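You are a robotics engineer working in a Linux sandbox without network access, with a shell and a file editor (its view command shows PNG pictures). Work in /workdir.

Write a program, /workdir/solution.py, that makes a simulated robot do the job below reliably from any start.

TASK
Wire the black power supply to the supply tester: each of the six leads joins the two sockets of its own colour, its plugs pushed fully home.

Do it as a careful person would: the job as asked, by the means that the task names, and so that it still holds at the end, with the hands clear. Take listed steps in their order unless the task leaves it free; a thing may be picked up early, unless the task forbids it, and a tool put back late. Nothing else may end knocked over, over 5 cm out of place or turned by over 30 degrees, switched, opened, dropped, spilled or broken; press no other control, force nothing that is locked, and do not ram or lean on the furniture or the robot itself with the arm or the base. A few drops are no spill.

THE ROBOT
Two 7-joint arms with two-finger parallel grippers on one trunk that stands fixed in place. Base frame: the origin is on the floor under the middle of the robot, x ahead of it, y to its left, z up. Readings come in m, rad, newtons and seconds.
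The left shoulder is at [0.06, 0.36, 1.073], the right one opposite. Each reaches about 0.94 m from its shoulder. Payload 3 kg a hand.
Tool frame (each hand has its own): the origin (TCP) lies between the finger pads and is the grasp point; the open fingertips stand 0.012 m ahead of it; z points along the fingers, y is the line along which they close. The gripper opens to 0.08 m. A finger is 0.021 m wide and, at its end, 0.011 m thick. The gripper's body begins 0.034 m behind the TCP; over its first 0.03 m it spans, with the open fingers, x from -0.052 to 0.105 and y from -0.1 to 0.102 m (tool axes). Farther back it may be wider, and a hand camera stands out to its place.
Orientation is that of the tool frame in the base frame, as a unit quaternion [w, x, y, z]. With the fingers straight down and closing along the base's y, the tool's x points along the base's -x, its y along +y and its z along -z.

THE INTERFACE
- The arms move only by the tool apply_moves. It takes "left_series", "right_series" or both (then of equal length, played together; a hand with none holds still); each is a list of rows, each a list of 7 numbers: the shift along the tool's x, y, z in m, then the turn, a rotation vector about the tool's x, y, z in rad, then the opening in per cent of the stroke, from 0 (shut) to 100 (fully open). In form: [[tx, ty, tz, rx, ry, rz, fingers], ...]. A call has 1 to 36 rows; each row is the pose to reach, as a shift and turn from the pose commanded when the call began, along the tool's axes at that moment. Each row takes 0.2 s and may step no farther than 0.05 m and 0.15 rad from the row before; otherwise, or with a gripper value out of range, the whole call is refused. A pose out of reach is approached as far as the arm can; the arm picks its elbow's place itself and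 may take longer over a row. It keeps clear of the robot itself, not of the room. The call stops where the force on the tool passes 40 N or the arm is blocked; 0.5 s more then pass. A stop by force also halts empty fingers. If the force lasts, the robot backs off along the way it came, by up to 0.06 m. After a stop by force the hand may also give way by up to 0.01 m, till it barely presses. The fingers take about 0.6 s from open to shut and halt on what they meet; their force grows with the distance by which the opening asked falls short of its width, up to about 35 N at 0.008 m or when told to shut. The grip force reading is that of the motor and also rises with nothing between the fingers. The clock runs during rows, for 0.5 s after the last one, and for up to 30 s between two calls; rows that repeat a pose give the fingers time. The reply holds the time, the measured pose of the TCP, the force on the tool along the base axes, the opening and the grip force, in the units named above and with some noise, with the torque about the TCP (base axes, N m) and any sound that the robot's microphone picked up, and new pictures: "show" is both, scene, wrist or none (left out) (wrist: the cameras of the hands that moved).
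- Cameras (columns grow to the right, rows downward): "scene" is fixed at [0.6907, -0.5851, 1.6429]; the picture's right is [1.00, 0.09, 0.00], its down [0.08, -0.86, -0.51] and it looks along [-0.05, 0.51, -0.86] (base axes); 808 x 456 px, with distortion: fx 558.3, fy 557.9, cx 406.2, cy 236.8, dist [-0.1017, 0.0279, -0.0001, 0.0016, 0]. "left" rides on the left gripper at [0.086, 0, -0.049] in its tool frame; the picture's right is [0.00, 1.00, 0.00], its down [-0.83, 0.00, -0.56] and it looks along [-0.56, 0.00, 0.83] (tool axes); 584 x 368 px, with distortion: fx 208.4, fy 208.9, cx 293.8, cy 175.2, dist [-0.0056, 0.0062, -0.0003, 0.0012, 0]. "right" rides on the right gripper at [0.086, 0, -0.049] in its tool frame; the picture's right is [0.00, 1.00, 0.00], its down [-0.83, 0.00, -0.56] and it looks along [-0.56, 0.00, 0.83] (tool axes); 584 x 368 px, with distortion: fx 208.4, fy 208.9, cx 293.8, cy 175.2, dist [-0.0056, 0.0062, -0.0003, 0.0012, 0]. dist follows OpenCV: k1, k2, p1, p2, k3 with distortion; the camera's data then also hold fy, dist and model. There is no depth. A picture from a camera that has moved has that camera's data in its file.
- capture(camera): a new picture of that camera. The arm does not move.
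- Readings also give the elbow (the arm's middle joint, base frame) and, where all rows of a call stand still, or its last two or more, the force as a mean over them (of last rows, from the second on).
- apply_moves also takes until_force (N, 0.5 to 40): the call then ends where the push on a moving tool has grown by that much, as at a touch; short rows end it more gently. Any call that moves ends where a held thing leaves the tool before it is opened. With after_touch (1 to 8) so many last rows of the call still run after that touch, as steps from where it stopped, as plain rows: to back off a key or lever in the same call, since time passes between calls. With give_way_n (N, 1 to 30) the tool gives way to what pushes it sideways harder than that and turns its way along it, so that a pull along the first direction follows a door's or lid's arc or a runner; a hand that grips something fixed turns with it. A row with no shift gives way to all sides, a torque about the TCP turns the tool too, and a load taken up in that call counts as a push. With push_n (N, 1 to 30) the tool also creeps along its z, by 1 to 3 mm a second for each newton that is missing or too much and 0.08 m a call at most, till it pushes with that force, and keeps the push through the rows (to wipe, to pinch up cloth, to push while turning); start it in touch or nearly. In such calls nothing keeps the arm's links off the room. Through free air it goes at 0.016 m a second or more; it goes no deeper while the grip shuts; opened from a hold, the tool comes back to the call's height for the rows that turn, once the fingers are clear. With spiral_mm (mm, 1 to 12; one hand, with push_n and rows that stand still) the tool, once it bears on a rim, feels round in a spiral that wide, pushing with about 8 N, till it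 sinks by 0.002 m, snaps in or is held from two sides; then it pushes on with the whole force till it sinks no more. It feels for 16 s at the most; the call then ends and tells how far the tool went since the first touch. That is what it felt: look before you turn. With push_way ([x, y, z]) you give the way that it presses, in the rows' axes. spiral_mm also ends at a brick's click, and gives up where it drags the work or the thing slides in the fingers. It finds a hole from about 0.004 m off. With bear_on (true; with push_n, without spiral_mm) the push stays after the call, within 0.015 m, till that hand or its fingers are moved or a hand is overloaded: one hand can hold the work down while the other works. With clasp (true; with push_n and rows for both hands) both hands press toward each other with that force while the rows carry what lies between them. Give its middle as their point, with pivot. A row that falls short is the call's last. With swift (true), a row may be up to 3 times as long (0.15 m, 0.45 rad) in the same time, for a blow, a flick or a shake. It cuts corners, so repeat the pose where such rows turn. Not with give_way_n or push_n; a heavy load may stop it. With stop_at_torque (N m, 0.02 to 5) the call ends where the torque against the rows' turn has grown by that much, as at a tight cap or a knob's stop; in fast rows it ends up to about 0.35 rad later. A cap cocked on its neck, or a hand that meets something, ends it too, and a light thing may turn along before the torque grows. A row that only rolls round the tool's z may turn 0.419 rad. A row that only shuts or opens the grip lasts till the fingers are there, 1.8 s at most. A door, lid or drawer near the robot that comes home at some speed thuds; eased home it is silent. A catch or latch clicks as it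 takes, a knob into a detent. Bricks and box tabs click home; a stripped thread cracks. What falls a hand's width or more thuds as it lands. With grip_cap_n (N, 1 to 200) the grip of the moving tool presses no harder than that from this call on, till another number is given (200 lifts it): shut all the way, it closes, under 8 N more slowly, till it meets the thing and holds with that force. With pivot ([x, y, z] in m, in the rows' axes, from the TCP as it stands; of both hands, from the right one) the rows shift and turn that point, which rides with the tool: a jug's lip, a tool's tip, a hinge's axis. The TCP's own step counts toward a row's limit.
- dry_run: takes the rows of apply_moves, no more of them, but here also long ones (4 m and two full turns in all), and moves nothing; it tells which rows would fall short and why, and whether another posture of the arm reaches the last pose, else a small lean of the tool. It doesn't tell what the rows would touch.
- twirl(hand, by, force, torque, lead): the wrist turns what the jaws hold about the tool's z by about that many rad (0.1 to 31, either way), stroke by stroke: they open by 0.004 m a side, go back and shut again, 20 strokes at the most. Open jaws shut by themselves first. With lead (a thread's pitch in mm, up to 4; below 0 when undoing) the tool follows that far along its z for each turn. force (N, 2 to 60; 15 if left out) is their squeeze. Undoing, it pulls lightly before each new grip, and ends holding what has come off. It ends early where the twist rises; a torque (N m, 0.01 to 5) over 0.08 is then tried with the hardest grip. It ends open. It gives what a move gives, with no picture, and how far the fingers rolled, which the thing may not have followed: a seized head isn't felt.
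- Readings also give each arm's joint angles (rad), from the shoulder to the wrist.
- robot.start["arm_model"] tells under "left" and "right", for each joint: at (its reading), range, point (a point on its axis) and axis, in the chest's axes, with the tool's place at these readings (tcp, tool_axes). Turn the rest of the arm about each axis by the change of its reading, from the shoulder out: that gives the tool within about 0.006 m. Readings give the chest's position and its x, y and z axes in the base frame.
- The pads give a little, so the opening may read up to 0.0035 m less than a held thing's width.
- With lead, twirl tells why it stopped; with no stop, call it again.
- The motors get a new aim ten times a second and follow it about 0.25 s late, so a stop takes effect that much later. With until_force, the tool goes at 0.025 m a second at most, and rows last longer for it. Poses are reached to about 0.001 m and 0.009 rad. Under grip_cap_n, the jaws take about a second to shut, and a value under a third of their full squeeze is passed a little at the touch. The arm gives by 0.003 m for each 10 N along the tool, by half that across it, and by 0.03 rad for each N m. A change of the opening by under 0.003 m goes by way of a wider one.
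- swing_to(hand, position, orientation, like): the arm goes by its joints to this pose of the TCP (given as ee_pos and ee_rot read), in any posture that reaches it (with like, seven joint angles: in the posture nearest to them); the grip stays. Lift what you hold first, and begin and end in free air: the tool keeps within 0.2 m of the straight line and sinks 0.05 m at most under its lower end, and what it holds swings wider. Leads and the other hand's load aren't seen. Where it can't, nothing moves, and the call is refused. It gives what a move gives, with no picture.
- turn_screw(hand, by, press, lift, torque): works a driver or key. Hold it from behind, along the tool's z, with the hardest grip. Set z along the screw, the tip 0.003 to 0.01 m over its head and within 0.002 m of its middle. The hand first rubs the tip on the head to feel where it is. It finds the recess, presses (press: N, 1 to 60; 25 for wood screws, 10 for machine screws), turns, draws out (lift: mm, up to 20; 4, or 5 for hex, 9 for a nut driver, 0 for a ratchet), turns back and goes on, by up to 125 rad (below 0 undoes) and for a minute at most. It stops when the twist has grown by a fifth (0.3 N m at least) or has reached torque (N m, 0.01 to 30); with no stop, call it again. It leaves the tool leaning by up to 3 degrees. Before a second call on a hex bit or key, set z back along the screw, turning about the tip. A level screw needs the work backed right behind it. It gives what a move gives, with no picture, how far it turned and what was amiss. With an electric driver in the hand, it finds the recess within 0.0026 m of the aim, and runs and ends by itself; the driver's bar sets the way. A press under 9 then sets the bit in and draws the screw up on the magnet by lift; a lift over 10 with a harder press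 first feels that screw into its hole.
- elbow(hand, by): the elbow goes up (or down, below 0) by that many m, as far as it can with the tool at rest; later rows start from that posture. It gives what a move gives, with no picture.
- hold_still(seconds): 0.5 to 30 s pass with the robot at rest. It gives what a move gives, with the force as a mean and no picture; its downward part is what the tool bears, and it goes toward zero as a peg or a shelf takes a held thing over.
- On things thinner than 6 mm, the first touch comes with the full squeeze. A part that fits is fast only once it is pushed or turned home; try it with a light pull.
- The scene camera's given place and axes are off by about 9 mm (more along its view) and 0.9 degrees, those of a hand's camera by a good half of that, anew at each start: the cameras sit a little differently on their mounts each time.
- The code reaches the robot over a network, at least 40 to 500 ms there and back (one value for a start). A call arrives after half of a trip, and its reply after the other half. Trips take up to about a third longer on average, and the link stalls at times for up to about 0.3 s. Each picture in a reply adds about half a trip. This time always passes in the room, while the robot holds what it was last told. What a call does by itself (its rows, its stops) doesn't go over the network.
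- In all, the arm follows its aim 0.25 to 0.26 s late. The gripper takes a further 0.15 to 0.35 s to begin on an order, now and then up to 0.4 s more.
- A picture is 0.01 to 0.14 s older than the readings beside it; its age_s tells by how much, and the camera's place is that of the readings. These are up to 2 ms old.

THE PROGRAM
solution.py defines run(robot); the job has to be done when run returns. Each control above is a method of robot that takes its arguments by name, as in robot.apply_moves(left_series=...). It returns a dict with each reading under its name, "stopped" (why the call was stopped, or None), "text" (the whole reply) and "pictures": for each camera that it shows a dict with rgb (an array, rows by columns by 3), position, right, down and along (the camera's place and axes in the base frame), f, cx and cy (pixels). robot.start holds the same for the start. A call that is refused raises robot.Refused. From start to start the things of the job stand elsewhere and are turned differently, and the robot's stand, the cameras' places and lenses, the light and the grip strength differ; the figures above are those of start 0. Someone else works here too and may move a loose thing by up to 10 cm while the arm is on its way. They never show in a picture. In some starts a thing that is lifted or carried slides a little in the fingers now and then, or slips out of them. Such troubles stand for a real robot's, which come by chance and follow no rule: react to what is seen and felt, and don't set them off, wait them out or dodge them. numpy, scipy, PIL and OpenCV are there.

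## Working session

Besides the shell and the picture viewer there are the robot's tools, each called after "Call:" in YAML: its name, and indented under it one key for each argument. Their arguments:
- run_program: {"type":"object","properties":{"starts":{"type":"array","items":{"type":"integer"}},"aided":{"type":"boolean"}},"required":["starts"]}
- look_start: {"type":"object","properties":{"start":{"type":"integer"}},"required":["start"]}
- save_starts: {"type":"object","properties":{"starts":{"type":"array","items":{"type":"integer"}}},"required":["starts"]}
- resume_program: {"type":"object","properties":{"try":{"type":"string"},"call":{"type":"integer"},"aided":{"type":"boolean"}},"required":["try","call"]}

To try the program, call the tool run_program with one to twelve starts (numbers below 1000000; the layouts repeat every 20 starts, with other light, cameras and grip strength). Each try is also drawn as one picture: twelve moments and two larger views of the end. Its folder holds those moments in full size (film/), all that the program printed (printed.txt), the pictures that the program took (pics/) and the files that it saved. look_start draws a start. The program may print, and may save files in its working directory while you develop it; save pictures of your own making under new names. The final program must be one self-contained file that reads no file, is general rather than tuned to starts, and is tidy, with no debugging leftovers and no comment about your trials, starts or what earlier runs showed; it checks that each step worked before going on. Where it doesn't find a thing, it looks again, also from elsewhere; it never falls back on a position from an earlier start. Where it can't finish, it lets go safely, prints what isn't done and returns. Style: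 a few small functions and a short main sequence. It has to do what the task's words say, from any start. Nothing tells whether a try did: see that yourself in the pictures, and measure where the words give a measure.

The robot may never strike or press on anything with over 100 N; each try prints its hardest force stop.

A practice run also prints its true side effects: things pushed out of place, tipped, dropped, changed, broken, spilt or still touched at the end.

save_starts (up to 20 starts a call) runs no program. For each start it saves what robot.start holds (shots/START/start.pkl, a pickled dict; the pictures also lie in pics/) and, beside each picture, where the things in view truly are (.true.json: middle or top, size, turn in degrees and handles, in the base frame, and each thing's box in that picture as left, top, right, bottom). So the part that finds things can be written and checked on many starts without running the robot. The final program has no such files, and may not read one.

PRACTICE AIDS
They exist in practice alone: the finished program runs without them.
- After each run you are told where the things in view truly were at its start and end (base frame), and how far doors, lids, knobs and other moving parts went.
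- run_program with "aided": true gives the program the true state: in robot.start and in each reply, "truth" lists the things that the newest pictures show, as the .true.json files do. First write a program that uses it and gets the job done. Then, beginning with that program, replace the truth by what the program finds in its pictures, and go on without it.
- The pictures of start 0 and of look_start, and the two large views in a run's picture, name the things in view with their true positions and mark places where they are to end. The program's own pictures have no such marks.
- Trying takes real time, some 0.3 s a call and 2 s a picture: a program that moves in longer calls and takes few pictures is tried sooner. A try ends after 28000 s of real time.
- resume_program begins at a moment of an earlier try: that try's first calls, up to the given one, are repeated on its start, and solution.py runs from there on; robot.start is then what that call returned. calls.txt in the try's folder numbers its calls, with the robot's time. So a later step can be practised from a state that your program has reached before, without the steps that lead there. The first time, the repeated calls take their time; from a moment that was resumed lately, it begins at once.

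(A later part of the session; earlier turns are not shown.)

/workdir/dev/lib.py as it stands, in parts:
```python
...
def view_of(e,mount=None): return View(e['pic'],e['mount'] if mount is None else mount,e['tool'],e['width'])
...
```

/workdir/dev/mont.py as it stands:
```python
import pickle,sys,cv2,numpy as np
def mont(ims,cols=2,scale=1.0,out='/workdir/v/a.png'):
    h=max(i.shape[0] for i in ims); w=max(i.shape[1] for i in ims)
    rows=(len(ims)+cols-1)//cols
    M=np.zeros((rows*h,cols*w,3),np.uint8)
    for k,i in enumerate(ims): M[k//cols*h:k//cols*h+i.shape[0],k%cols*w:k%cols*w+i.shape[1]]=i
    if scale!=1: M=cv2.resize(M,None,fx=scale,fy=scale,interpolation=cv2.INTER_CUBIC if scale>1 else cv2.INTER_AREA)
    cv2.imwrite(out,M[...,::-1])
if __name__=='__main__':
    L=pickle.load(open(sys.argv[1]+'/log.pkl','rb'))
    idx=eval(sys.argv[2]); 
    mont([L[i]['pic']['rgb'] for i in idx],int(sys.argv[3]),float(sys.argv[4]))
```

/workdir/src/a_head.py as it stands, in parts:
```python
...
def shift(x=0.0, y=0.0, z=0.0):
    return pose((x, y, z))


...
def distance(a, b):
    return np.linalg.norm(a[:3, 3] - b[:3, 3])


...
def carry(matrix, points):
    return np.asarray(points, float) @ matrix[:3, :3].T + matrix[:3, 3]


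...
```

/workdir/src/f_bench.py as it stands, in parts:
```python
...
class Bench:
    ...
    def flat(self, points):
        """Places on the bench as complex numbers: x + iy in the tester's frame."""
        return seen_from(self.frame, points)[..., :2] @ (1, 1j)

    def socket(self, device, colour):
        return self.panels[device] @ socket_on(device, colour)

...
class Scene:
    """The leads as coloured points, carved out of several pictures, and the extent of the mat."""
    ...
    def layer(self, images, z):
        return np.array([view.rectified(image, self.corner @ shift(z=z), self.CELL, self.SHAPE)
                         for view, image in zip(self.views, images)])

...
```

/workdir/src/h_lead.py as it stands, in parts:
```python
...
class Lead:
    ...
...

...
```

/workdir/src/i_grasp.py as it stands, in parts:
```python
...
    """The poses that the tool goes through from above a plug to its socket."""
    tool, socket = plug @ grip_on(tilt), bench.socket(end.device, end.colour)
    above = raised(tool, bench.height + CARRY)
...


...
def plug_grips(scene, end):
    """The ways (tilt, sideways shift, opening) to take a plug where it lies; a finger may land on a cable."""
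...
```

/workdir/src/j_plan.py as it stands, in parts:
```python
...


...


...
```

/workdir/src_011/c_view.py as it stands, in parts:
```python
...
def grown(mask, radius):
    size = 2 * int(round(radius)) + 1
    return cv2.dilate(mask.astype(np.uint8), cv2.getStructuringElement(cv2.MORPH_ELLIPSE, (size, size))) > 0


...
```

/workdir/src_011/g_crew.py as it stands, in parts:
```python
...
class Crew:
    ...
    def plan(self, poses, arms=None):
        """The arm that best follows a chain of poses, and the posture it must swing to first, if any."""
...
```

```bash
        """Shapes step by step while a hold, lifted, goes along a way of places and turns through the angles."""
        start = places = self.nodes(shapes)
        apart = np.abs(self.NODES - holds[:, None])
        friction = self.friction * ramp(apart, 6 * (lifts[:, None] / 0.02) ** 0.6, 0) ** 4
        pins, speeds, history = apart <= 1, 0.003, []
        for way, turn in zip(*(np.c_[part, part[:, [-1] * 3]].T for part in (ways[:, 1:], turns[:, 1:]))):
            if len(history) == self.STEPS:
                pins, friction = pins & (not let_go), self.friction * (1 if let_go else ramp(apart, 19, 0) ** 4)
            targets = np.where(pins, way[:, None] + (start - ways[:, :1]) * np.exp(1j * turn[:, None]), places)
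            pulls = np.where(pins | (self.from_seat < 3), 1e6, friction / (speeds + 0.0025) + 0.01)
            shapes = self.flex(shapes, np.where(self.from_seat < 3, start, targets), pulls)
            speeds, places = np.abs(self.nodes(shapes) - places), self.nodes(shapes)
            history.append(shapes)
        return np.array(history)


End = collections.namedtuple("End", "colour device plug trail covered")  # plug is None unless it is seen lying flat


class Lead:
    """One lead among the others: its loose ends, a model of it, and what each of its shapes would cost to handle."""

    UNDERSIDE = np.concatenate([grid(np.linspace(*box[0], rows), np.linspace(*box[1], columns), box[2][1:])
                                for box, rows, columns in zip(HAND, (4, 2, 1), (11, 3, 3))])

    def __init__(self, scene, colour):
        self.scene, self.bench, self.colour = scene, scene.bench, colour
        missing, loose = self.bench.missing(colour), scene.loose_ends(colour)
        seated = [scene.trace(colour, socket) for socket in self.bench.seated(colour)]
        for _ in loose:
            trails = [trail for _, trail in loose] + seated
            trails = trails if "supply" in missing else trails[::-1]
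            self.rod = Rod([self.bench.flat(trail) for trail in trails], [device not in missing for device in DEVICES],
                           0.03 if colour == "white" else 0.14)
            if self.rod.shape[-1] > self.rod.shape[2]:
                break
            loose.reverse()
        covers = [scene.covers(colour, trail[:32 if len(loose) == 2 else 48]) for _, trail in loose]
        self.ends = [End(colour, device, *end, np.any(list(cover.values()), 0)) for device, end, cover in zip(missing, loose, covers)]
        self.chart([other for cover in covers for other in cover if cover[other].any()], seated)

    def chart(self, covering, seated):
        """Maps of the other leads, of those that lie over this one, and of all that a hand must not press."""
        scene, others = self.scene, ~self.scene.own(self.colour)
        over = np.isin(scene.colours, [COLOURS.index(colour) for colour in covering])
        self.gap, self.cover_gap = (scene.gaps(scene.relief(chosen) >= 0) for chosen in (others, over))
        self.fence = cv2.dilate(scene.relief(others & ~over), np.ones((11, 11)))
        for trail in seated:
            others = others | (cKDTree(trail[:14]).query(scene.points, distance_upper_bound=0.008)[0] < 1)
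        self.walls = np.full(scene.SHAPE, -1, np.float32)
        for foot, size in sorted(self.bench.boxes(), key=lambda box: box[1][2]):
            corners = self.bench.flat(carry(foot, grid((-0.5, 0.5), (-0.5, 0.5), (0,)) * size))
            paint(self.walls, [np.transpose(scene.cells(corners)[::-1])], size[2])
        roof = np.maximum(self.walls, scene.relief(others, scene.give))
        self.roofs = [cv2.dilate(roof, cv2.getStructuringElement(cv2.MORPH_ELLIPSE, (size, size))) for size in (9, 17, 27)]

    def read(self, chart, places):
        return chart[self.scene.cells(places)]

    def node(self, end, k):
        """Where along the rod the k-th point of an end's trail is."""
        return k / 2 if end.device == "supply" else Rod.LINKS - k / 2

    def along(self, end, shapes):
        """The rod's nodes counted from an end."""
        return self.rod.nodes(shapes)[..., ::1 if end.device == "supply" else -1]

    def cramped(self, places, turns, points):
        """From 0 to 1, how near the points of a hand, turned and set at places, come to what cannot give way."""
        spots = places[:, None] + turns[:, None] * (points[..., :2] @ (1, 1j))
        return np.mean([(self.read(roof, spots) > points[..., 2]).any(1) for roof in self.roofs], 0)

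    def hardship(self, end, shapes):
        """What it would cost to pick up an end's plug from each of the shapes."""
        nodes, half = self.along(end, shapes), WIDTH[self.colour] / 2
        way = (nodes[:, 0] - nodes[:, 1]) / Rod.LINK
        front = nodes[:, 0] - NOSE * way
        fingers = np.concatenate([grid((-0.006, 0.006), (-side, side), (z,)) for side, z in ((half + 0.012, 0.012), (half + 0.024, -0.024))])
        cost = 0.3 * self.cramped(front, way, carry(shift(z=THICK / 2 + 0.002) @ grip_on(30), np.r_[self.UNDERSIDE, fingers]))
        sides = (front - 0.0165 * way)[:, None] + np.array([1j, -1j]) * (half + 0.009) * way[:, None]
        cost += 0.06 * ramp(self.read(self.gap, sides).min(1), 0.006, 0.028)
        cost += 0.15 * ramp(self.read(self.gap, nodes[:, :5]).min(1), 0.002, 0.022)
        own = np.abs(sides[:, :, None] - nodes[:, None, 6:]).min(1)
        cost += 0.04 * ramp(own.min(1), 0.006, 0.02) + 0.14 * ramp(own[:, -3:].min(1) - half, 0.006, 0.026)
        cost += 0.15 * ramp(np.abs(nodes[:, :5, None] - nodes[:, None, 9:]).min((1, 2)), 0.008, 0.02)
        cost += 0.3 * ramp(self.read(self.scene.inland, nodes[:, :3]).min(1) - half, -0.01, 0.04) ** 2
        turn = np.angle(way)
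        twist = (shapes[:, -1] - shapes[:, 2] - np.pi) - (turn if end.device == "tester" else -turn)
        return cost + 0.025 * turn ** 2 + 0.2 * ramp(np.abs(turn - 0.2), 2.2, 1.3) + 0.25 * (np.abs(twist) > np.pi)

    def wear(self, history):
        """The cost of what a lead goes through on its way: plugs near the edge or rubbing on cables, and its last place."""
        nodes = self.rod.nodes(history)
        plugs = np.stack([self.along(end, history)[..., 1] for end in self.ends], -1)
        inland = self.read(self.scene.inland, plugs)
        cost = 0.4 * ramp(inland.min((0, 2)), -0.015, np.minimum(0.025, inland[0].min(1)).clip(-0.01))
        cost += (np.abs(np.diff(plugs, axis=0)) * (0.06 + 0.3 * (self.read(self.gap, plugs[1:]) < 0.012))).sum((0, 2))
        cost += 0.2 * ramp(self.read(self.scene.inland, nodes[-1]).min(1), -0.09, -0.02)
        return cost + 0.02 * (self.read(self.walls, nodes[-1][:, 4:-4]) > 0).sum(1)


E
python3 - <<'E'
s=open('i_grasp.py').read()
s=s[:s.index('def chord(')].rstrip()+'\n\n\n'
a=s.index('def carry_route'); b=s.index('def straddle')
s=s[:a]+'''def carry_route(bench, end, plug, tilt, detour=()):
    """The poses that the tool goes through from above a plug to its socket."""
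    tool, socket = plug @ grip_on(tilt), bench.socket(end.device, end.colour)
    above = raised(tool, bench.height + CARRY)
    return [above, tool, above, *detour, sighting_pose(bench, socket), socket @ grip_on(tilt)]


'''+s[b:]
s=s.replace('scene.covered(end)[:9]','end.covered[:9]').replace('scene.leeway(tool, ~wanted & scene.solid)','scene.leeway(tool, ~wanted, firm=True)')
s=s.replace('-0.0015 - tip_height','0.0004 - tip_height')
open('i_grasp.py','w').write(s)
E
cat > j_plan.py <<'E'
# ---------------------------------------------------------------- choosing the next move

Carry = collections.namedtuple("Carry", "cost end grip detour")
Haul = collections.namedtuple("Haul", "cost end k opening route shape")
TOLL, HOOKED = 0.08, 0.2  # the cost of one more haul, and of pulling at a lead that is caught under another
HEADWAY = np.linspace(0, 1, Rod.STEPS + 1)


def foresee_carries(lead, end, shapes, vias):
    """What it costs later if an end's plug is carried from each of the shapes to its socket, by way of a place."""
    bench, nodes = lead.bench, lead.along(end, shapes)
    socket = bench.socket(end.device, end.colour)
    approach = bench.flat(carry(socket, ((-0.1, 0, 0), (NOSE - Rod.LINK, 0, 0))))
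    corners = np.c_[nodes[:, 1], vias, np.tile(approach, (len(vias), 1))]
    lengths = np.c_[0 * vias.real, np.cumsum(np.abs(np.diff(corners)) + 0.01, 1)]
    turn = heading_of(bench.local(socket)) - np.angle(nodes[:, 0] - nodes[:, 1])
    ways = np.array([np.interp(HEADWAY * length[-1], length, row) for length, row in zip(lengths, corners)])
    turns = turn[:, None] * np.minimum(1, HEADWAY * lengths[:, 3:] / lengths[:, 2:3])
    history = lead.rod.drag(shapes, 0 * turn + lead.node(end, 2), ways, turns, 0 * turn + 0.1, let_go=False)
    cost = 0.1 * (lengths[:, 2] - np.abs(corners[:, 2] - corners[:, 0])) + lead.wear(history, twin_of=end)
    return cost + sum(lead.hardship(twin, history[-1]) for twin in lead.ends if twin is not end), ways


def detours(lead, end, shapes, shares, backs):
    """For each shape, places at shares of the way from an end's plug to its socket, drawn back from the panels."""
    start = lead.along(end, shapes)[:, 1:2]
    goal = lead.bench.flat(carry(lead.bench.socket(end.device, end.colour), (-0.1, 0, 0)))
    share, back = grid(shares, backs).T
    return start + share * (goal - start) - back


def carry_options(crew, lead, tried):
    """For each plug that can be picked up where it lies, the best way to its socket."""
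    bench, options = lead.bench, []
    for end in lead.ends:
        grips = plug_grips(lead.scene, end)
        tries = sum(distance(end.plug, other) < 0.005 for other in tried) if grips else 2
        grips = (grip for grip in grips[tries:] + grips[:tries] if crew.plan(carry_route(bench, end, end.plug, grip[0])))
        grip = next(grips, None) if tries < 2 else None
        if grip:
            shares, backs = (np.arange(0, 1.3, 0.15), np.arange(0, 0.2, 0.025)) if len(lead.ends) == 2 else ((0.5,), (0,))
            vias = detours(lead, end, lead.rod.shape[None], shares, backs)[0]
            costs, ways = foresee_carries(lead, end, np.tile(lead.rod.shape, (len(vias), 1)), vias)
            costs = ndimage.gaussian_filter(costs.reshape(len(shares), -1), 0.6, mode="nearest").ravel() + 0.05 * tries
            costs += HOOKED * (lead.read(lead.cover_gap, ways).min(1) < 0.012)
            options += [Carry(costs[n], end, grip, [detour_pose(bench, end, vias[n], grip[0])]) for n in np.argsort(costs)[:20:3]]
    return sorted(options, key=lambda option: option.cost)


def detour_pose(bench, end, via, tilt):
    plug, goal = bench.local(end.plug), bench.flat(carry(bench.socket(end.device, end.colour), (-0.1, 0, 0)))
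    done, left = abs(via - complex(*plug[:2, 3])) + 0.01, abs(goal - via) + 0.01
    return bench.frame @ level((via.real, via.imag, CARRY), heading_of(plug) * left / (done + left)) @ lean(tilt)


class Hauls:
    """The holds on a lead's cable, and a search for where to take it by them."""

    def __init__(self, crew, lead, stuck, tried):
        self.lead, self.stuck, self.tried, bench = lead, stuck, tried, lead.bench
        holds = [(cost, end, k, tool, opening) for end in lead.ends for k in range(7, len(end.covered) - 2) if k <= SHORT or k % 2
                 for cost, tool, opening in sorted(itertools.islice(cable_holds(lead.scene, end, k), 6), key=lambda hold: hold[0])[:4]]
        self.holds = list(itertools.compress(holds, crew.reachable([hold[3] for hold in holds])))
        if not self.holds:
            raise Setback(f"the {lead.colour} lead offers no hold")
        costs, ends, ks, tools, _ = zip(*self.holds)
        self.ks, self.nodes = np.array(ks), np.array([lead.node(end, k) for end, k in zip(ends, ks)])
        self.spots = bench.flat([tool[:3, 3] for tool in tools])
        self.headings = np.array([heading_of(bench.local(tool @ lean(0))) for tool in tools])
        fingers = grid((-0.008, 0.008), (-0.012, 0.012), (FINGER_TIP,))
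        self.hands = np.array([carry(bench.local(tool), np.r_[lead.UNDERSIDE, fingers]) - (*bench.local(tool)[:2, 3], tip_height(bench, tool) - 0.004)
                               for tool in tools])
        self.tolls = TOLL + np.array(costs) + sum(0.08 * (np.abs(self.spots - bench.flat(other[:3, 3])) < 0.012) for other in tried)
        self.plugs = np.array([bench.flat(end.trail[2]) for end in ends])

    def allowed(self, holds, goals, turns):
        """Which hauls stay over the bench, within the wrist's range and within the tether of a seated end."""
        lead = self.lead
        fine = (lead.read(lead.scene.inland, goals) > -0.01) & (goals.real < -0.05) & (np.abs(self.headings[holds] + turns) < 2.0)
        for socket in lead.bench.seated(lead.colour):
            fine &= np.abs(goals - lead.bench.flat(carry(socket, (-0.06, 0, 0)))) < LEAD - self.ks[holds] * STEP - 0.095
        return fine & (np.abs(turns) < 2.2)

    def foresee(self, holds, goals, turns):
        """For each haul its own cost, the cost of the plugs' last places, its height and the shape it leaves."""
        lead, spots = self.lead, self.spots[holds, None]
        ways, angles = spots + HEADWAY * (goals[:, None] - spots), HEADWAY * turns[:, None]
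        borne = ways + (self.plugs[holds, None] - spots) * np.exp(1j * angles) * (self.ks[holds, None] <= SHORT)
        lifts = np.maximum(0.012, lead.read(lead.fence, np.c_[ways, borne][:, 2:]).max(1) + 0.006)
        history = lead.rod.drag(np.tile(lead.rod.shape, (len(holds), 1)), self.nodes[holds], ways, angles, lifts, let_go=True)
        before, after = (lead.rod.nodes(history[step]) for step in (Rod.STEPS - 1, -1))
        cost = self.tolls[holds] + 0.08 * np.abs(goals - spots[:, 0]) + 0.01 * turns ** 2 + 0.5 * lifts + lead.wear(history)
        cost += np.abs(after - before).max(1) + 0.2 * ramp(np.abs(history[Rod.STEPS - 1] @ Rod.BENDS.T - lead.rod.rest).max(1), 0.8, 0.3)
        cost += 0.2 * lead.cramped(goals, np.exp(1j * turns), self.hands[holds]) + 0.04 * ramp(lead.read(lead.gap, goals), 0.01, 0.03)
        cost += 3 * HOOKED * (lead.read(lead.cover_gap, ways[:, 1:]).min(1) < 0.008)
        cost += HOOKED * ramp(np.where(self.caught(holds), lead.read(lead.cover_gap, after), 1).min(1), 0.006, 0.02)
        return cost, np.transpose([self.hardship(end, history[-1]) for end in lead.ends]), lifts, history[-1]

    def caught(self, holds):
        """For each hold, the nodes that lie beyond a place where another lead passes over this one."""
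        covered = np.zeros(Rod.LINKS + 1, int)
        for end in self.lead.ends:
            covered[self.lead.node(end, np.flatnonzero(end.covered)).astype(int)] = 1
        count, held = np.cumsum(covered), self.nodes[holds, None].astype(int)
        return np.where(Rod.NODES > held, count > count[held], count - covered < count[held])

    def hardship(self, end, shapes):
        """A plug's hardship, raised wherever it has been tried in vain."""
        lead = self.lead
        nodes = lead.along(end, shapes)
        cost = lead.hardship(end, shapes) + sum(0.03 * ramp(np.abs(nodes[:, 0] - lead.bench.flat(other[:3, 3])), 0.01, 0.03) for other in self.tried)
        moved = np.abs(nodes - lead.along(end, lead.rod.shape))[:, (0, 3)].max(1)
        return cost + 0.15 * (end.device in self.stuck) * ramp(moved, 0.015, 0.04)

    def search(self):
        """Hauls tried at random, then again and again near the best: rows of hold, x, y and turn, and their outcomes."""
        random, found = np.random.default_rng(len(self.tried)), []
        rows = random.uniform((0, -0.3, -0.3, -2.2), (len(self.holds), -0.05, 0.36, 2.2), (6000, 4))
        rows[::2, 1:3] = (self.spots[rows[::2, 0].astype(int), None].view(float) + random.normal(0, 0.06, (3000, 2)))
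        rows[::2, 3] *= 0.4
        for count, blur in ((1200, 1), (500, 0.7), (400, 0.4), (300, 0)):
            rows = rows[self.allowed(*self.unpack(rows))][:count]
            found.append((rows, *self.foresee(*self.unpack(rows))))
            rows, costs, hardships, lifts, shapes = map(np.concatenate, zip(*found))
            order = self.distinct(rows, np.argsort(costs + hardships.min(1) + 0.5 * hardships.max(1) * (len(self.lead.ends) - 1)), 60)
            best = rows[order], costs[order], hardships[order], lifts[order], shapes[order]
            rows = np.tile(rows[order[:25]], (40, 1)) + blur * random.normal(0, (1.5, 0.025, 0.025, 0.3), (40 * len(order[:25]), 4))
            rows[:, 0] = np.clip(rows[:, 0], 0, len(self.holds) - 1)
        return best

    def unpack(self, rows):
        return rows[:, 0].astype(int), rows[:, 1] + 1j * rows[:, 2], rows[:, 3]

    def distinct(self, rows, order, count):
        """The first rows in an order that differ from each other."""
        keys = np.round(np.c_[rows[:, 0].astype(int), rows[:, 1:] / (0.03, 0.03, 0.4)])[order]
        return order[np.sort(np.unique(keys, axis=0, return_index=True)[1])[:count]]

    def options(self):
        """The most promising hauls, each costed with the carry that is to follow it."""
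        lead, options = self.lead, []
        rows, costs, hardships, lifts, shapes = self.search()
        for n, end in enumerate(lead.ends if len(lead.ends) == 2 and len(rows) else ()):
            vias = detours(lead, end, shapes, (0.2, 0.7), (0, 0.06, 0.12))
            later = foresee_carries(lead, end, np.repeat(shapes, vias.shape[1], 0), vias.ravel())[0]
            hardships[:, n] += np.sort(later.reshape(vias.shape))[:, :2].mean(1)
        for hold, goal, turn, cost, lift, shape in zip(*self.unpack(rows), costs + hardships.min(1), lifts, shapes):
            _, end, k, tool, opening = self.holds[hold]
            last = lead.bench.frame @ level((goal.real, goal.imag, tool[2, 3] - lead.bench.height), turn) @ pose(turn=vector_of(lead.bench.local(tool))[3:])
            route = [shift(z=max(0.0, lift - tip_height(lead.bench, point))) @ point for point in (tool, last)]
            options.append(Haul(cost, end, k, opening, [tool, *route, shift(z=0.003 - tip_height(lead.bench, last)) @ last], shape))
        return options


def feasible(crew, lead, haul):
    """Whether the hand stays clear of everything on a haul, and an arm can then carry a plug to its socket."""
    scene, bench, own = lead.scene, lead.bench, lead.scene.own(lead.colour)
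    sweep = path(*haul.route[1:3], 0.02, 0.3) + [shift(z=0.008) @ haul.route[-1]]
    if any(bench.clearance(tool, 0.016) < 0.004 or scene.leeway(tool, ~own, firm=True).min() < FINGER_THICK
           or scene.crushes(tool, own) for tool in sweep):
        return False
    for end in lead.ends:
        nose, neck = lead.along(end, haul.shape)[:2]
        plug = bench.frame @ level((nose.real, nose.imag, THICK / 2), np.angle(nose - neck)) @ shift(-NOSE)
        if crew.plan(carry_route(bench, end, plug, 30)):
            return True
    return False


def moves(crew, lead, tried):
    """The carries and hauls that would bring a lead nearer to home, the cheapest first."""
    carries = carry_options(crew, lead, tried)
    toll = TOLL + 0.02 * len(tried)
    yield from (option for option in carries if option.cost < toll + 0.05)
    stuck = {end.device for end in lead.ends} - {option.end.device for option in carries if option.cost >= toll + 0.05}
    options = [option._replace(cost=option.cost + toll - TOLL) for option in Hauls(crew, lead, stuck, tried).options()]
    for option in sorted(options + [option for option in carries if option.cost >= toll + 0.05], key=lambda option: option.cost):
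        if isinstance(option, Carry) or feasible(crew, lead, option):
            yield option


E
python3 - <<'E'
s=open('h_lead.py').read()
s=s.replace('''    def wear(self, history):
        """The cost of what a lead goes through on its way: plugs near the edge or rubbing on cables, and its last place."""
        nodes = self.rod.nodes(history)
        plugs = np.stack([self.along(end, history)[..., 1] for end in self.ends], -1)
        inland = self.read(self.scene.inland, plugs)
        cost = 0.4 * ramp(inland.min((0, 2)), -0.015, np.minimum(0.025, inland[0].min(1)).clip(-0.01))
        cost += (np.abs(np.diff(plugs, axis=0)) * (0.06 + 0.3 * (self.read(self.gap, plugs[1:]) < 0.012))).sum((0, 2))
        cost += 0.2 * ramp(self.read(self.scene.inland, nodes[-1]).min(1), -0.09, -0.02)
        return cost + 0.02 * (self.read(self.walls, nodes[-1][:, 4:-4]) > 0).sum(1)
''','''    def wear(self, history, carried=None):
        """The cost of what a lead goes through: plugs near the edge or rubbing on cables, cable off the bench or against a case."""
        last = self.rod.nodes(history[-1])
        cost = 0.2 * ramp(self.read(self.scene.inland, last).min(1), -0.09, -0.02) + 0.02 * (self.read(self.walls, last[:, 4:-4]) > 0).sum(1)
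        for plug in (self.along(end, history)[..., 1] for end in self.ends if end is not carried):
            inland = self.read(self.scene.inland, plug)
            cost += 0.4 * ramp(inland.min(0), -0.015, inland[0].clip(-0.01, 0.025))
            cost += (np.abs(np.diff(plug, axis=0)) * (0.06 + 0.3 * (self.read(self.gap, plug[1:]) < 0.012))).sum(0)
        return cost
''')
open('h_lead.py','w').write(s)
s=open('j_plan.py').read().replace('lead.wear(history, twin_of=end)','lead.wear(history, end)')
open('j_plan.py','w').write(s)
s=open('k_steps.py').read()
a=s.index('def release'); b=s.index('def check_hold')
s=s[:a]+'''def release(arm, margin, *way_out):
    arm.grip(float(arm.reading("width")) + 2 * margin)
    arm.move(*way_out)


def let_go(arm, bench):
    """Open the fingers a little, rise off the bench, and open them wide so that no cable stays between them."""
    release(arm, 0.005, shift(z=0.02) @ arm.aim)
    arm.grip(max(arm.opening, 0.035))
    arm.move(raised(arm.aim, bench.height + SAFE))


def lay_down(arm, bench, tool):
    """Lower what the fingers hold to a pose of the tool, as far as it goes freely, and let go."""
    if not arm.move(tool, until_force=4):
        arm.move(shift(z=tool[2, 3] - arm.aim[2, 3]) @ arm.aim, until_force=4)
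    let_go(arm, bench)


def haul(crew, move, tried):
    """Move a lead by its cable; tells whether an arm could reach it."""
    bench, (_, end, k, opening, route, _) = crew.bench, move
    arm = crew.approach([raised(route[0], bench.height + CARRY)] + route)
    if not arm:
        return False
    note("HAUL", end.colour, end.device, k, move.cost, vector_of(bench.local(route[0] @ lean(0)))[[0, 1, 5]].round(3), "to", vector_of(bench.local(route[-1] @ lean(0)))[[0, 1, 5]].round(3), "lift", tip_height(bench, route[2]))
    plan_note(move)
    tried.append(pose(end.trail[k]))
    view = arm.look()
    if sample(np.uint8(grown(view.mask(end.colour), 4)), view.project(end.trail[k - 1:k + 2])).sum() < 2:
        raise Setback(f"the {end.colour} cable is no longer where it was")
    width = pinch(arm, route[0], opening, 0.007)
    note("  width", width)
    if not 0.001 < width < 0.0075:
        let_go(arm, bench)
        raise Setback(f"the fingers missed the {end.colour} cable")
    free = arm.move(*route[1:-1], until_force=4)
    note("  hauled", free, arm.reading("ft_force"), arm.reading("width"))
    lay_down(arm, bench, route[-1] if free else shift(z=route[-1][2, 3] - arm.aim[2, 3]) @ arm.aim)
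    return True


def pick(arm, bench, end, tilt, aside, opening):
    """Take hold of a plug from above it; returns the plug's pose in the hand."""
    colour = end.colour
    plug = min(bench.loose_plugs(arm.look(), colour), key=lambda other: distance(other, end.plug), default=None)
    if plug is None or distance(plug, end.plug) > 0.007 or abs(heading_of(between(end.plug, plug))) > 0.25:
        raise Setback(f"the {colour} plug is not where it was")
    width = pinch(arm, plug @ grip_on(tilt) @ aside, opening, 0.008)
    note("  width", width, WIDTH[colour])
    if not -0.003 < width - WIDTH[colour] < 0.0005:
        let_go(arm, bench)
        raise Setback(f"the fingers closed to {width:.4f} m on the {colour} plug")
    held = between(arm.pose, plug)
    return shift(held[0, 3], 0, held[2, 3]) @ np.linalg.inv(lean(tilt))


'''+s[b:]
s=s.replace("[0, 3] > -NOSE / 2:","[0, 3] > -0.0065:")
s=s.replace('''        view = arm.look(raised(arm.aim, bench.height + CARRY), sighting, until_force=5)''','''        view = arm.look(raised(arm.aim, bench.height + CARRY), sighting, until_force=5)''')
s=s.replace('''        return release(arm, 0.005, raised(arm.aim, bench.height + SAFE))
    tool = shift(z=0.001)''','''        return let_go(arm, bench)
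    tool = shift(z=0.001)''')
a=s.index('def connect'); b=s.index('def next_lead')
s=s[:a]+'''def connect(crew, move, tried):
    """Pick up a plug and plug it in; tells whether an arm could reach it."""
    bench, (_, end, grip, detour) = crew.bench, move
    arm = crew.approach(carry_route(bench, end, end.plug, grip[0], detour))
    if not arm:
        return False
    note("PICK", end.colour, end.device, move.cost, vector_of(bench.local(end.plug))[[0, 1, 5]].round(3), grip[0], grip[2], "via", bench.local(detour[0])[:2, 3].round(3))
    plan_note(move)
    tried.append(end.plug)
    held = pick(arm, bench, end, *grip)
    try:
        arm.go(raised(arm.aim, bench.height + CARRY), *detour, until_force=5)
        plug_in(arm, bench, end, held)
    except Setback:
        put_back(arm, bench, end, held)
        raise
    return True


def advance(crew, scene, colour, tried):
    """Plug in one end of a lead, or else bring it to where one can be picked up."""
    lead = Lead(scene, colour)
    note("ENDS", colour, [(end.device, end.plug is not None, seen_from(crew.bench.frame, end.trail[0])[:2].round(3).tolist(), "".join(".#"[int(c)] for c in end.covered)) for end in lead.ends])
    for move in moves(crew, lead, tried):
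        if (connect if isinstance(move, Carry) else haul)(crew, move, tried):
            return
    raise Setback(f"no arm can get at the {colour} lead")


'''+s[b:]
open('k_steps.py','w').write(s)
s=open('b_arm.py').read()
s=s.replace('''        self.move(self.aim, rest=2)
        return''','''        if not self.move(self.aim, rest=2):
            self.move(shift(z=0.001) @ self.aim, rest=2)
        return''')
open('b_arm.py','w').write(s)
E
cd ../dev; cat >> lib.py <<'E'
def plan_note(*a): pass
def draw_rod(im,z,col,k=1000,th=1):
    cv2.polylines(im,[np.c_[(0.41-z.imag)*k,(0.13-z.real)*k].astype(np.int32)],False,col,th,cv2.LINE_AA)
def draw_plan(crew,lead,move):
    b=crew.bench; rod=lead.rod
    tools=[(move.route[0],move.opening),(move.route[-1],.004)] if isinstance(move,Haul) else []
    im=draw_scene(lead.scene,[],[(e.colour,e.plug) for e in lead.ends if e.plug is not None],tools)
    cont=cv2.findContours(np.uint8(lead.scene.inland>0),cv2.RETR_EXTERNAL,cv2.CHAIN_APPROX_SIMPLE)[0]
    for c in cont: draw_rod(im,(c[:,0,1]+1j*c[:,0,0])*.002+complex(*Scene.CORNER),(70,110,90))
    draw_rod(im,rod.nodes(rod.shape),(0,255,255))
    if move is None: return im[90:480,:720]
    if isinstance(move,Haul):
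        s=move.shape; draw_rod(im,b.flat([t[:3,3] for t in move.route]),(255,0,255))
    else:
        via=np.array([b.flat(move.detour[0][:3,3])]); H=[]
        d=rod.drag; rod.drag=lambda *a,**k:(H.append(d(*a,**k)),H[-1])[1]
        w=foresee_carries(lead,move.end,rod.shape[None],via)[1]; rod.drag=d; s=H[0][-1][0]; draw_rod(im,w[0],(255,0,255))
    z=rod.nodes(s); draw_rod(im,z,(255,150,150),th=2); draw_rod(im,z[:3],(255,150,150),th=12); draw_rod(im,z[-3:],(150,150,255),th=12)
    im=im[90:480,:720].copy()
    cv2.putText(im,'%s %s %s %.3f'%(type(move).__name__,lead.colour,move.end.device,move.cost),(330,20),0,0.55,(0,255,255),1)
    return im
E
cat > pl.py <<'E'
# pl.py RUN:scene[:colour] ... draws the planner's choice
from lib import *
import lib,re
lib.note=lambda *a: None
ims=[];Ls={}
for a in sys.argv[1:]:
    run,k,*c=a.split(':'); run=run if '_' in run else '011_start'+run; k=int(k)
    if run not in Ls: Ls={run:loadlog(run)}
    crew,scene=load_scene(run,k,Ls[run])
    if not c:
        txt=open(f'/workdir/runs/{run}/notes.txt').read(); c=[re.search(r'SCENE %d .*?ENDS (\w+)'%k,txt,re.S)[1]]
    t=time.time(); lead=Lead(scene,c[0]); t1=time.time()
    print(a,c[0],'carries',[(o.end.device,round(o.cost,3)) for o in carry_options(crew,lead,[])[::4]],[''.join('.#'[int(x)] for x in e.covered) if e.covered.any() else '' for e in lead.ends],end=' ')
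    t2=time.time()
    try: move=next(moves(crew,lead,[]),None)
    except Setback as e: move=None; print(e)
    print(type(move).__name__,move and round(move.cost,3),getattr(move,'k',''),'t %.1f %.1f'%(t1-t,time.time()-t2))
    im=draw_plan(crew,lead,move); cv2.putText(im,a,(5,20),0,0.6,(0,255,255),2); ims.append(im)
mont(ims,2,1.0)
E
./s 011_start0 100 | head -40; timeout 560 python3 pl.py 0:0 0:2 0:4 0:5
```

```text
s0 v12] PICK white tester [-.066 .271 -.174] 30 .052 OK [ .006 .003 .
s1 v24] PICK white supply [-.106 .273 .779] 30 .057 OK [ .012 -.001 .000
s2 v31] HAUL blue supply False 24 [-.251 .177 .014 -.315] to [-.204 .096 1.222] pull .005 lift .02
s3 v37] HAUL blue tester False 12 [-.165 -.012 .014 .782] to [-.072 .18 .175] pull .005 lift .06
s4 v43] HAUL blue tester False 16 [-.195 .099 .011 -.29 ] to [-.168 .108 -.524] pull .005 lift .02
s5 v49] HAUL blue tester False 9 [-.22 .137 .011 -.637] to [-.144 .072 -.175] pull .056 lift .04
s6 v55] HAUL blue tester False 10 [-.212 .088 .012 -.33 ] to [-.108 .06 .175] pull .056 lift .04
s7 v61] PICK blue supply [-.143 .206 .542] 30 .024 OK [-.001 -.000 .000
s8 v68] PICK blue tester [-.119 .033 -1.048] 30 .028 OK [-. .001 .000
s9 v75] HAUL green supply False 10 [-.115 -.193 .011 -.279] to [-.096 -.192 -.873] pull .005 lift .0
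s10 v81] HAUL green supply False 36 [-.239 -.084 .011 -1.006] to [-.12 -.228 -1.571] pull .005 lift 
s11 v87] HAUL green supply False 8 [-.127 -.104 .013 -1.5 ] to [-.156 -.216 -1.047] pull .005 lift .
s11 v88] SETBACK the fingers came down on something
s12 v93] HAUL green supply False 11 [-.126 -.083 .014 -1.489] to [-.192 -.228 -1.222] pull .005 lift
s12 v94] SETBACK the fingers came down on something
s13 v99] HAUL green supply False 20 [-.13 -.008 .011 -1.542] to [-.108 -.228 -1.396] pull .005 lift 
s14 v105] HAUL green supply False 22 [-.136 -.062 .012 -1.479] to [-.084 -.18 -.698] pull .005 lift 
s15 v111] HAUL green supply False 20 [-.172 -.071 .013 1.857] to [-.084 -.18 -.698] pull .005 lift .
s16 v117] HAUL green supply False 14 [-.171 -.122 .014 1.955] to [-.18 -.192 -.524] pull .005 lift .
s16 v118] SETBACK the fingers came down on something
s17 v123] HAUL green supply False 26 [-.252 -.074 .016 -.798] to [-.192 -.228 -1.222] pull .005 lift
s18 v129] HAUL green supply False 16 [-.225 -.113 .015 -.921] to [-.228 -.24 -1.222] pull .005 lift 
s19 v135] HAUL green supply False 14 [-.269 -.141 .014 1.851] to [-.156 -.216 -1.047] pull .005 lift
s20 v141] HAUL green supply False 14 [-.179 -.116 .014 1.291] to [-.24 -.192 -1.222] pull .005 lift 
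s21 v147] PICK green supply [-.188 -.180 -.785] 30 .028 OK [-.001 .000 .000
s22 v154] PICK green tester [-.262 -.003 -1.944] 30 .024
s22 v156] CRASH limit
s22 v156] cpu 212.779
0:0 white carries [('tester', np.float64(0.06)), ('tester', np.float64(0.07)), ('supply', np.float64(0.471)), ('supply', np.float64(0.526))] ['', ''] Carry 0.06  t 2.9 0.5
0:2 blue carries [('tester', np.float64(0.515)), ('tester', np.float64(0.521))] ['#...#...........................', ''] Haul 0.362 15 t 2.6 6.3
0:4 blue carries [('supply', np.float64(0.531)), ('supply', np.float64(0.535))] ['', '.........#......................'] Carry 0.531  t 1.4 5.3
0:5 blue carries [] ['', '.....#........................'] Haul 0.441 23 t 1.2 4.6
```

View /workdir/v/a.png

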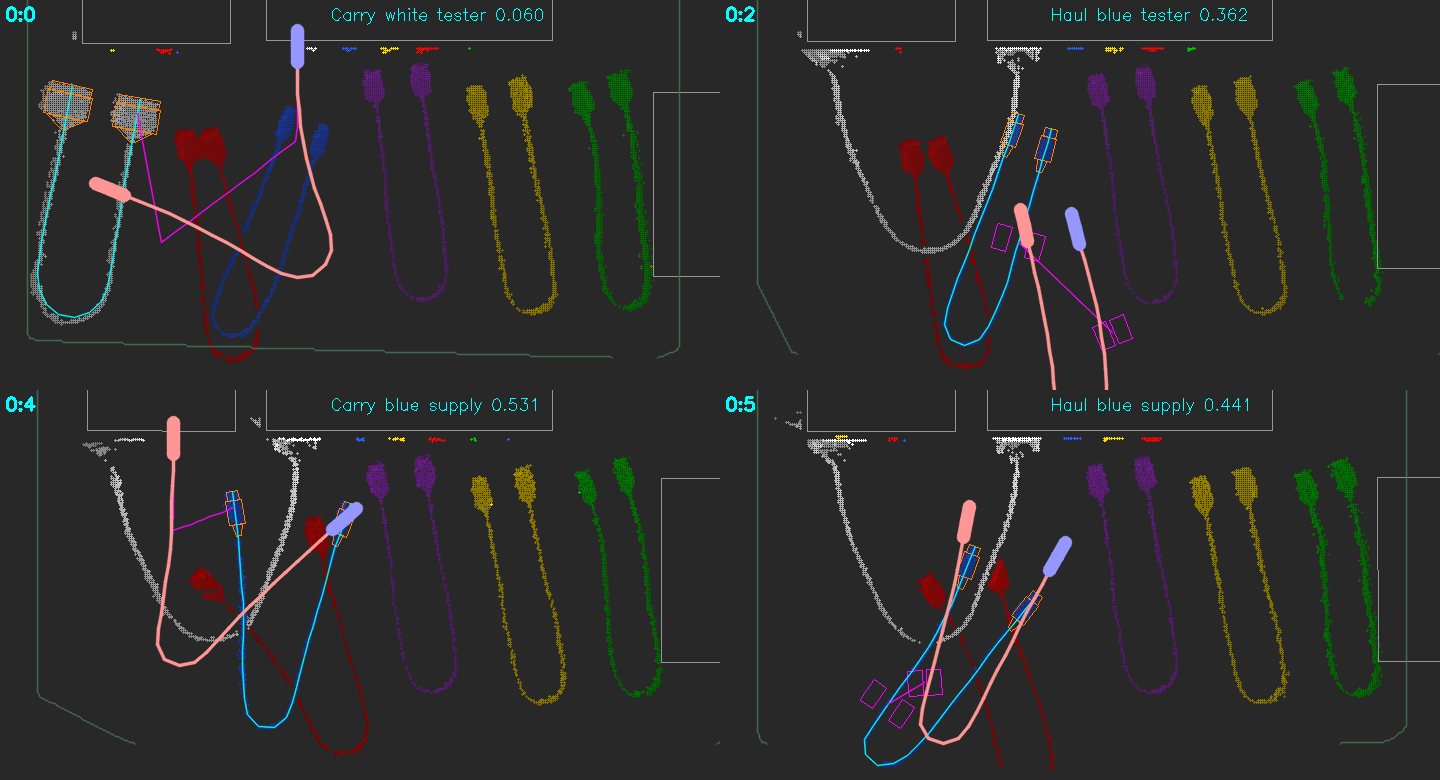

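```bash
cd /workdir/dev; cat > t34.py <<'E'
from lib import *
import lib
lib.note=lambda *a: None
ims=[]
for s in (0,1,2,3,4,5,7,13,14,16,18,19):
    run='011_start%d'%s; L=pickle.load(open(f'/workdir/runs/{run}/log.pkl','rb')); SS=pickle.load(open(f'/workdir/runs/{run}/scenes.pkl','rb'))
    for k in (2,14):
        S=SS[k]; views=[view_of(dict(L[i],pic=dict(L[i]['pic'],rgb=cv2.imdecode(L[i]['pic']['rgb'],1)))) for i in S['views']]
        sc=Scene.__new__(Scene); sc.views=views; sc.corner=S['panels']['tester']@shift(*Scene.CORNER)
        votes=sc.layer([np.int16(v.mat | (v.labels>0)) for v in views],0)
        m=((votes>0).sum(0)>=3)&((votes==0).sum(0)<2)
        o=grown(~grown(~m,4),4); lab=ndimage.label(o)[0]; big=lab==1+np.argmax(np.bincount(lab.ravel())[1:])
        ims.append(np.uint8(np.dstack([m,big,(votes>0).sum(0)/5])*255)[::-1,::-1].copy())
mont(ims,4,0.85)
E
python3 t34.py
```

```text
(no output)
```

View /workdir/v/a.png

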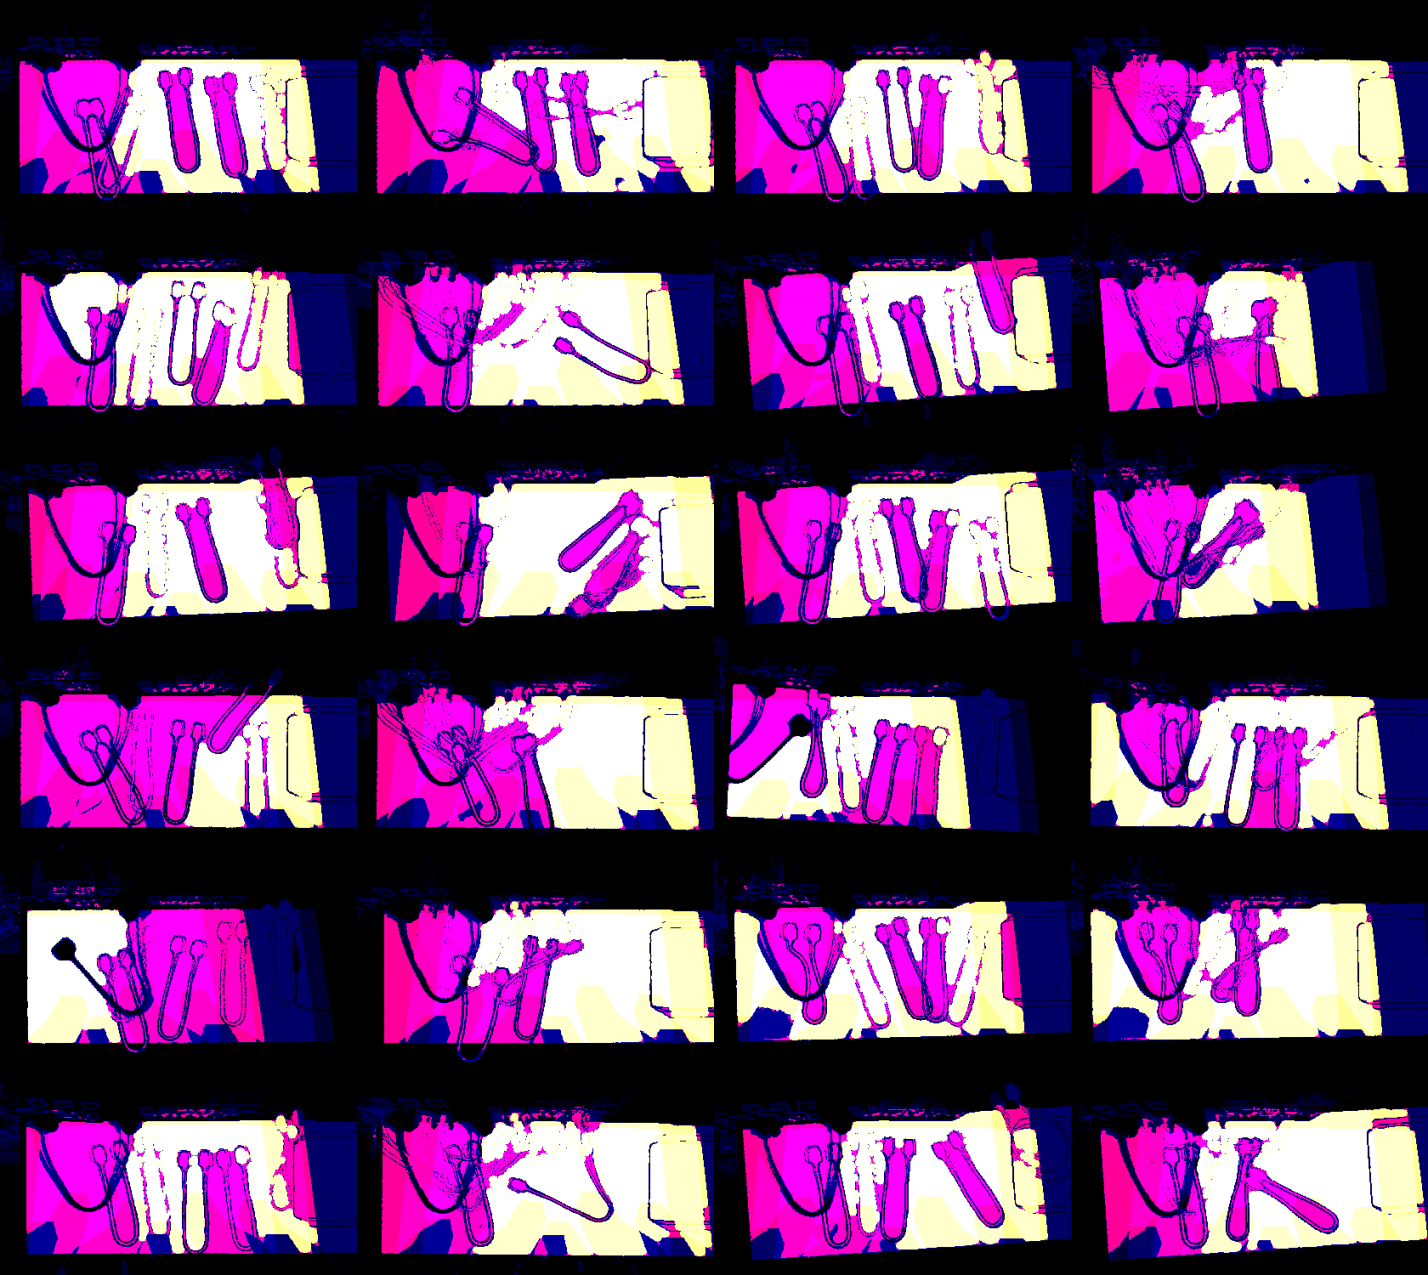

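```bash
cd /workdir/src; python3 - <<'E'
s=open('j_plan.py').read()
a=s.index('def detours'); b=s.index('def detour_pose')
s=s[:a]+'''def carry_options(crew, lead, tried):
    """For each plug that can be picked up where it lies, the best ways to its socket."""
    bench, options = lead.bench, []
    for end in lead.ends:
        grips = plug_grips(lead.scene, end)
        tries = sum(distance(end.plug, other) < 0.005 for other in tried) if grips else 2
        grips = (grip for grip in grips[tries:] + grips[:tries] if crew.plan(carry_route(bench, end, end.plug, grip[0])))
        grip = next(grips, None) if tries < 2 else None
        if grip:
            vias = DETOURS if len(lead.ends) == 2 else np.array([[bench.flat(carry(bench.socket(end.device, end.colour), (-0.1, 0, 0)))]])
            costs, ways = foresee_carries(lead, end, np.tile(lead.rod.shape, (vias.size, 1)), vias.ravel())
            costs += HOOKED * (lead.read(lead.cover_gap, ways).min(1) < 0.012) + 0.05 * tries
            costs = ndimage.gaussian_filter(costs.reshape(vias.shape), 0.5, mode="nearest").ravel()
            options += [Carry(costs[n], end, grip, [detour_pose(bench, end, vias.flat[n], grip[0])]) for n in np.argsort(costs)[:20:3]]
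    return sorted(options, key=lambda option: option.cost)


'''+s[b:]
s=s.replace('''HEADWAY =''','''DETOURS = np.linspace(-0.35, -0.1, 11)[:, None] + 1j * np.linspace(-0.2, 0.36, 17)  # places that a carry may go by
HEADWAY =''')
s=s.replace('''            vias = detours(lead, end, shapes, (0.2, 0.7), (0, 0.06, 0.12))
            later = foresee_carries(lead, end, np.repeat(shapes, vias.shape[1], 0), vias.ravel())[0]
            hardships[:, n] += np.sort(later.reshape(vias.shape))[:, :2].mean(1)''','''            vias = DETOURS[2::4, 3::4].ravel()
            later = foresee_carries(lead, end, np.repeat(shapes, len(vias), 0), np.tile(vias, len(shapes)))[0]
            hardships[:, n] += np.sort(later.reshape(-1, len(vias)))[:, :2].mean(1)''')
open('j_plan.py','w').write(s)
E
cd ../dev; sed -i 's/for c in cont: draw_rod(im,(c\[:,0,1\]+1j\*c\[:,0,0\])/for c in cont: c=np.r_[c,c[:1]]; draw_rod(im,(c[:,0,1]+1j*c[:,0,0])/' lib.py; sed -i 's/round(o.cost,3)/float(round(o.cost,3))/' pl.py; timeout 560 python3 pl.py 0:2 1:2 2:2 3:2 5:2 18:2
```

```text
0:2 blue carries [('tester', 0.464), ('tester', 0.535)] ['#...#...........................', ''] Haul 0.306 17 t 2.0 5.3
1:2 blue carries [('tester', 0.493), ('tester', 0.542)] ['', ''] Haul 0.207 13 t 1.2 4.9
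2:2 blue carries [('supply', 0.131), ('supply', 0.186), ('tester', 0.523), ('tester', 0.533)] ['', ''] Carry 0.131  t 1.1 5.3
3:2 blue carries [] ['', ''] Haul 0.432 11 t 1.2 4.5
5:2 blue carries [('tester', 0.531), ('tester', 0.545)] ['', ''] Haul 0.173 10 t 1.0 5.1
18:2 blue carries [('tester', 0.536), ('tester', 0.554)] ['', ''] Haul 0.332 19 t 1.1 4.9
```

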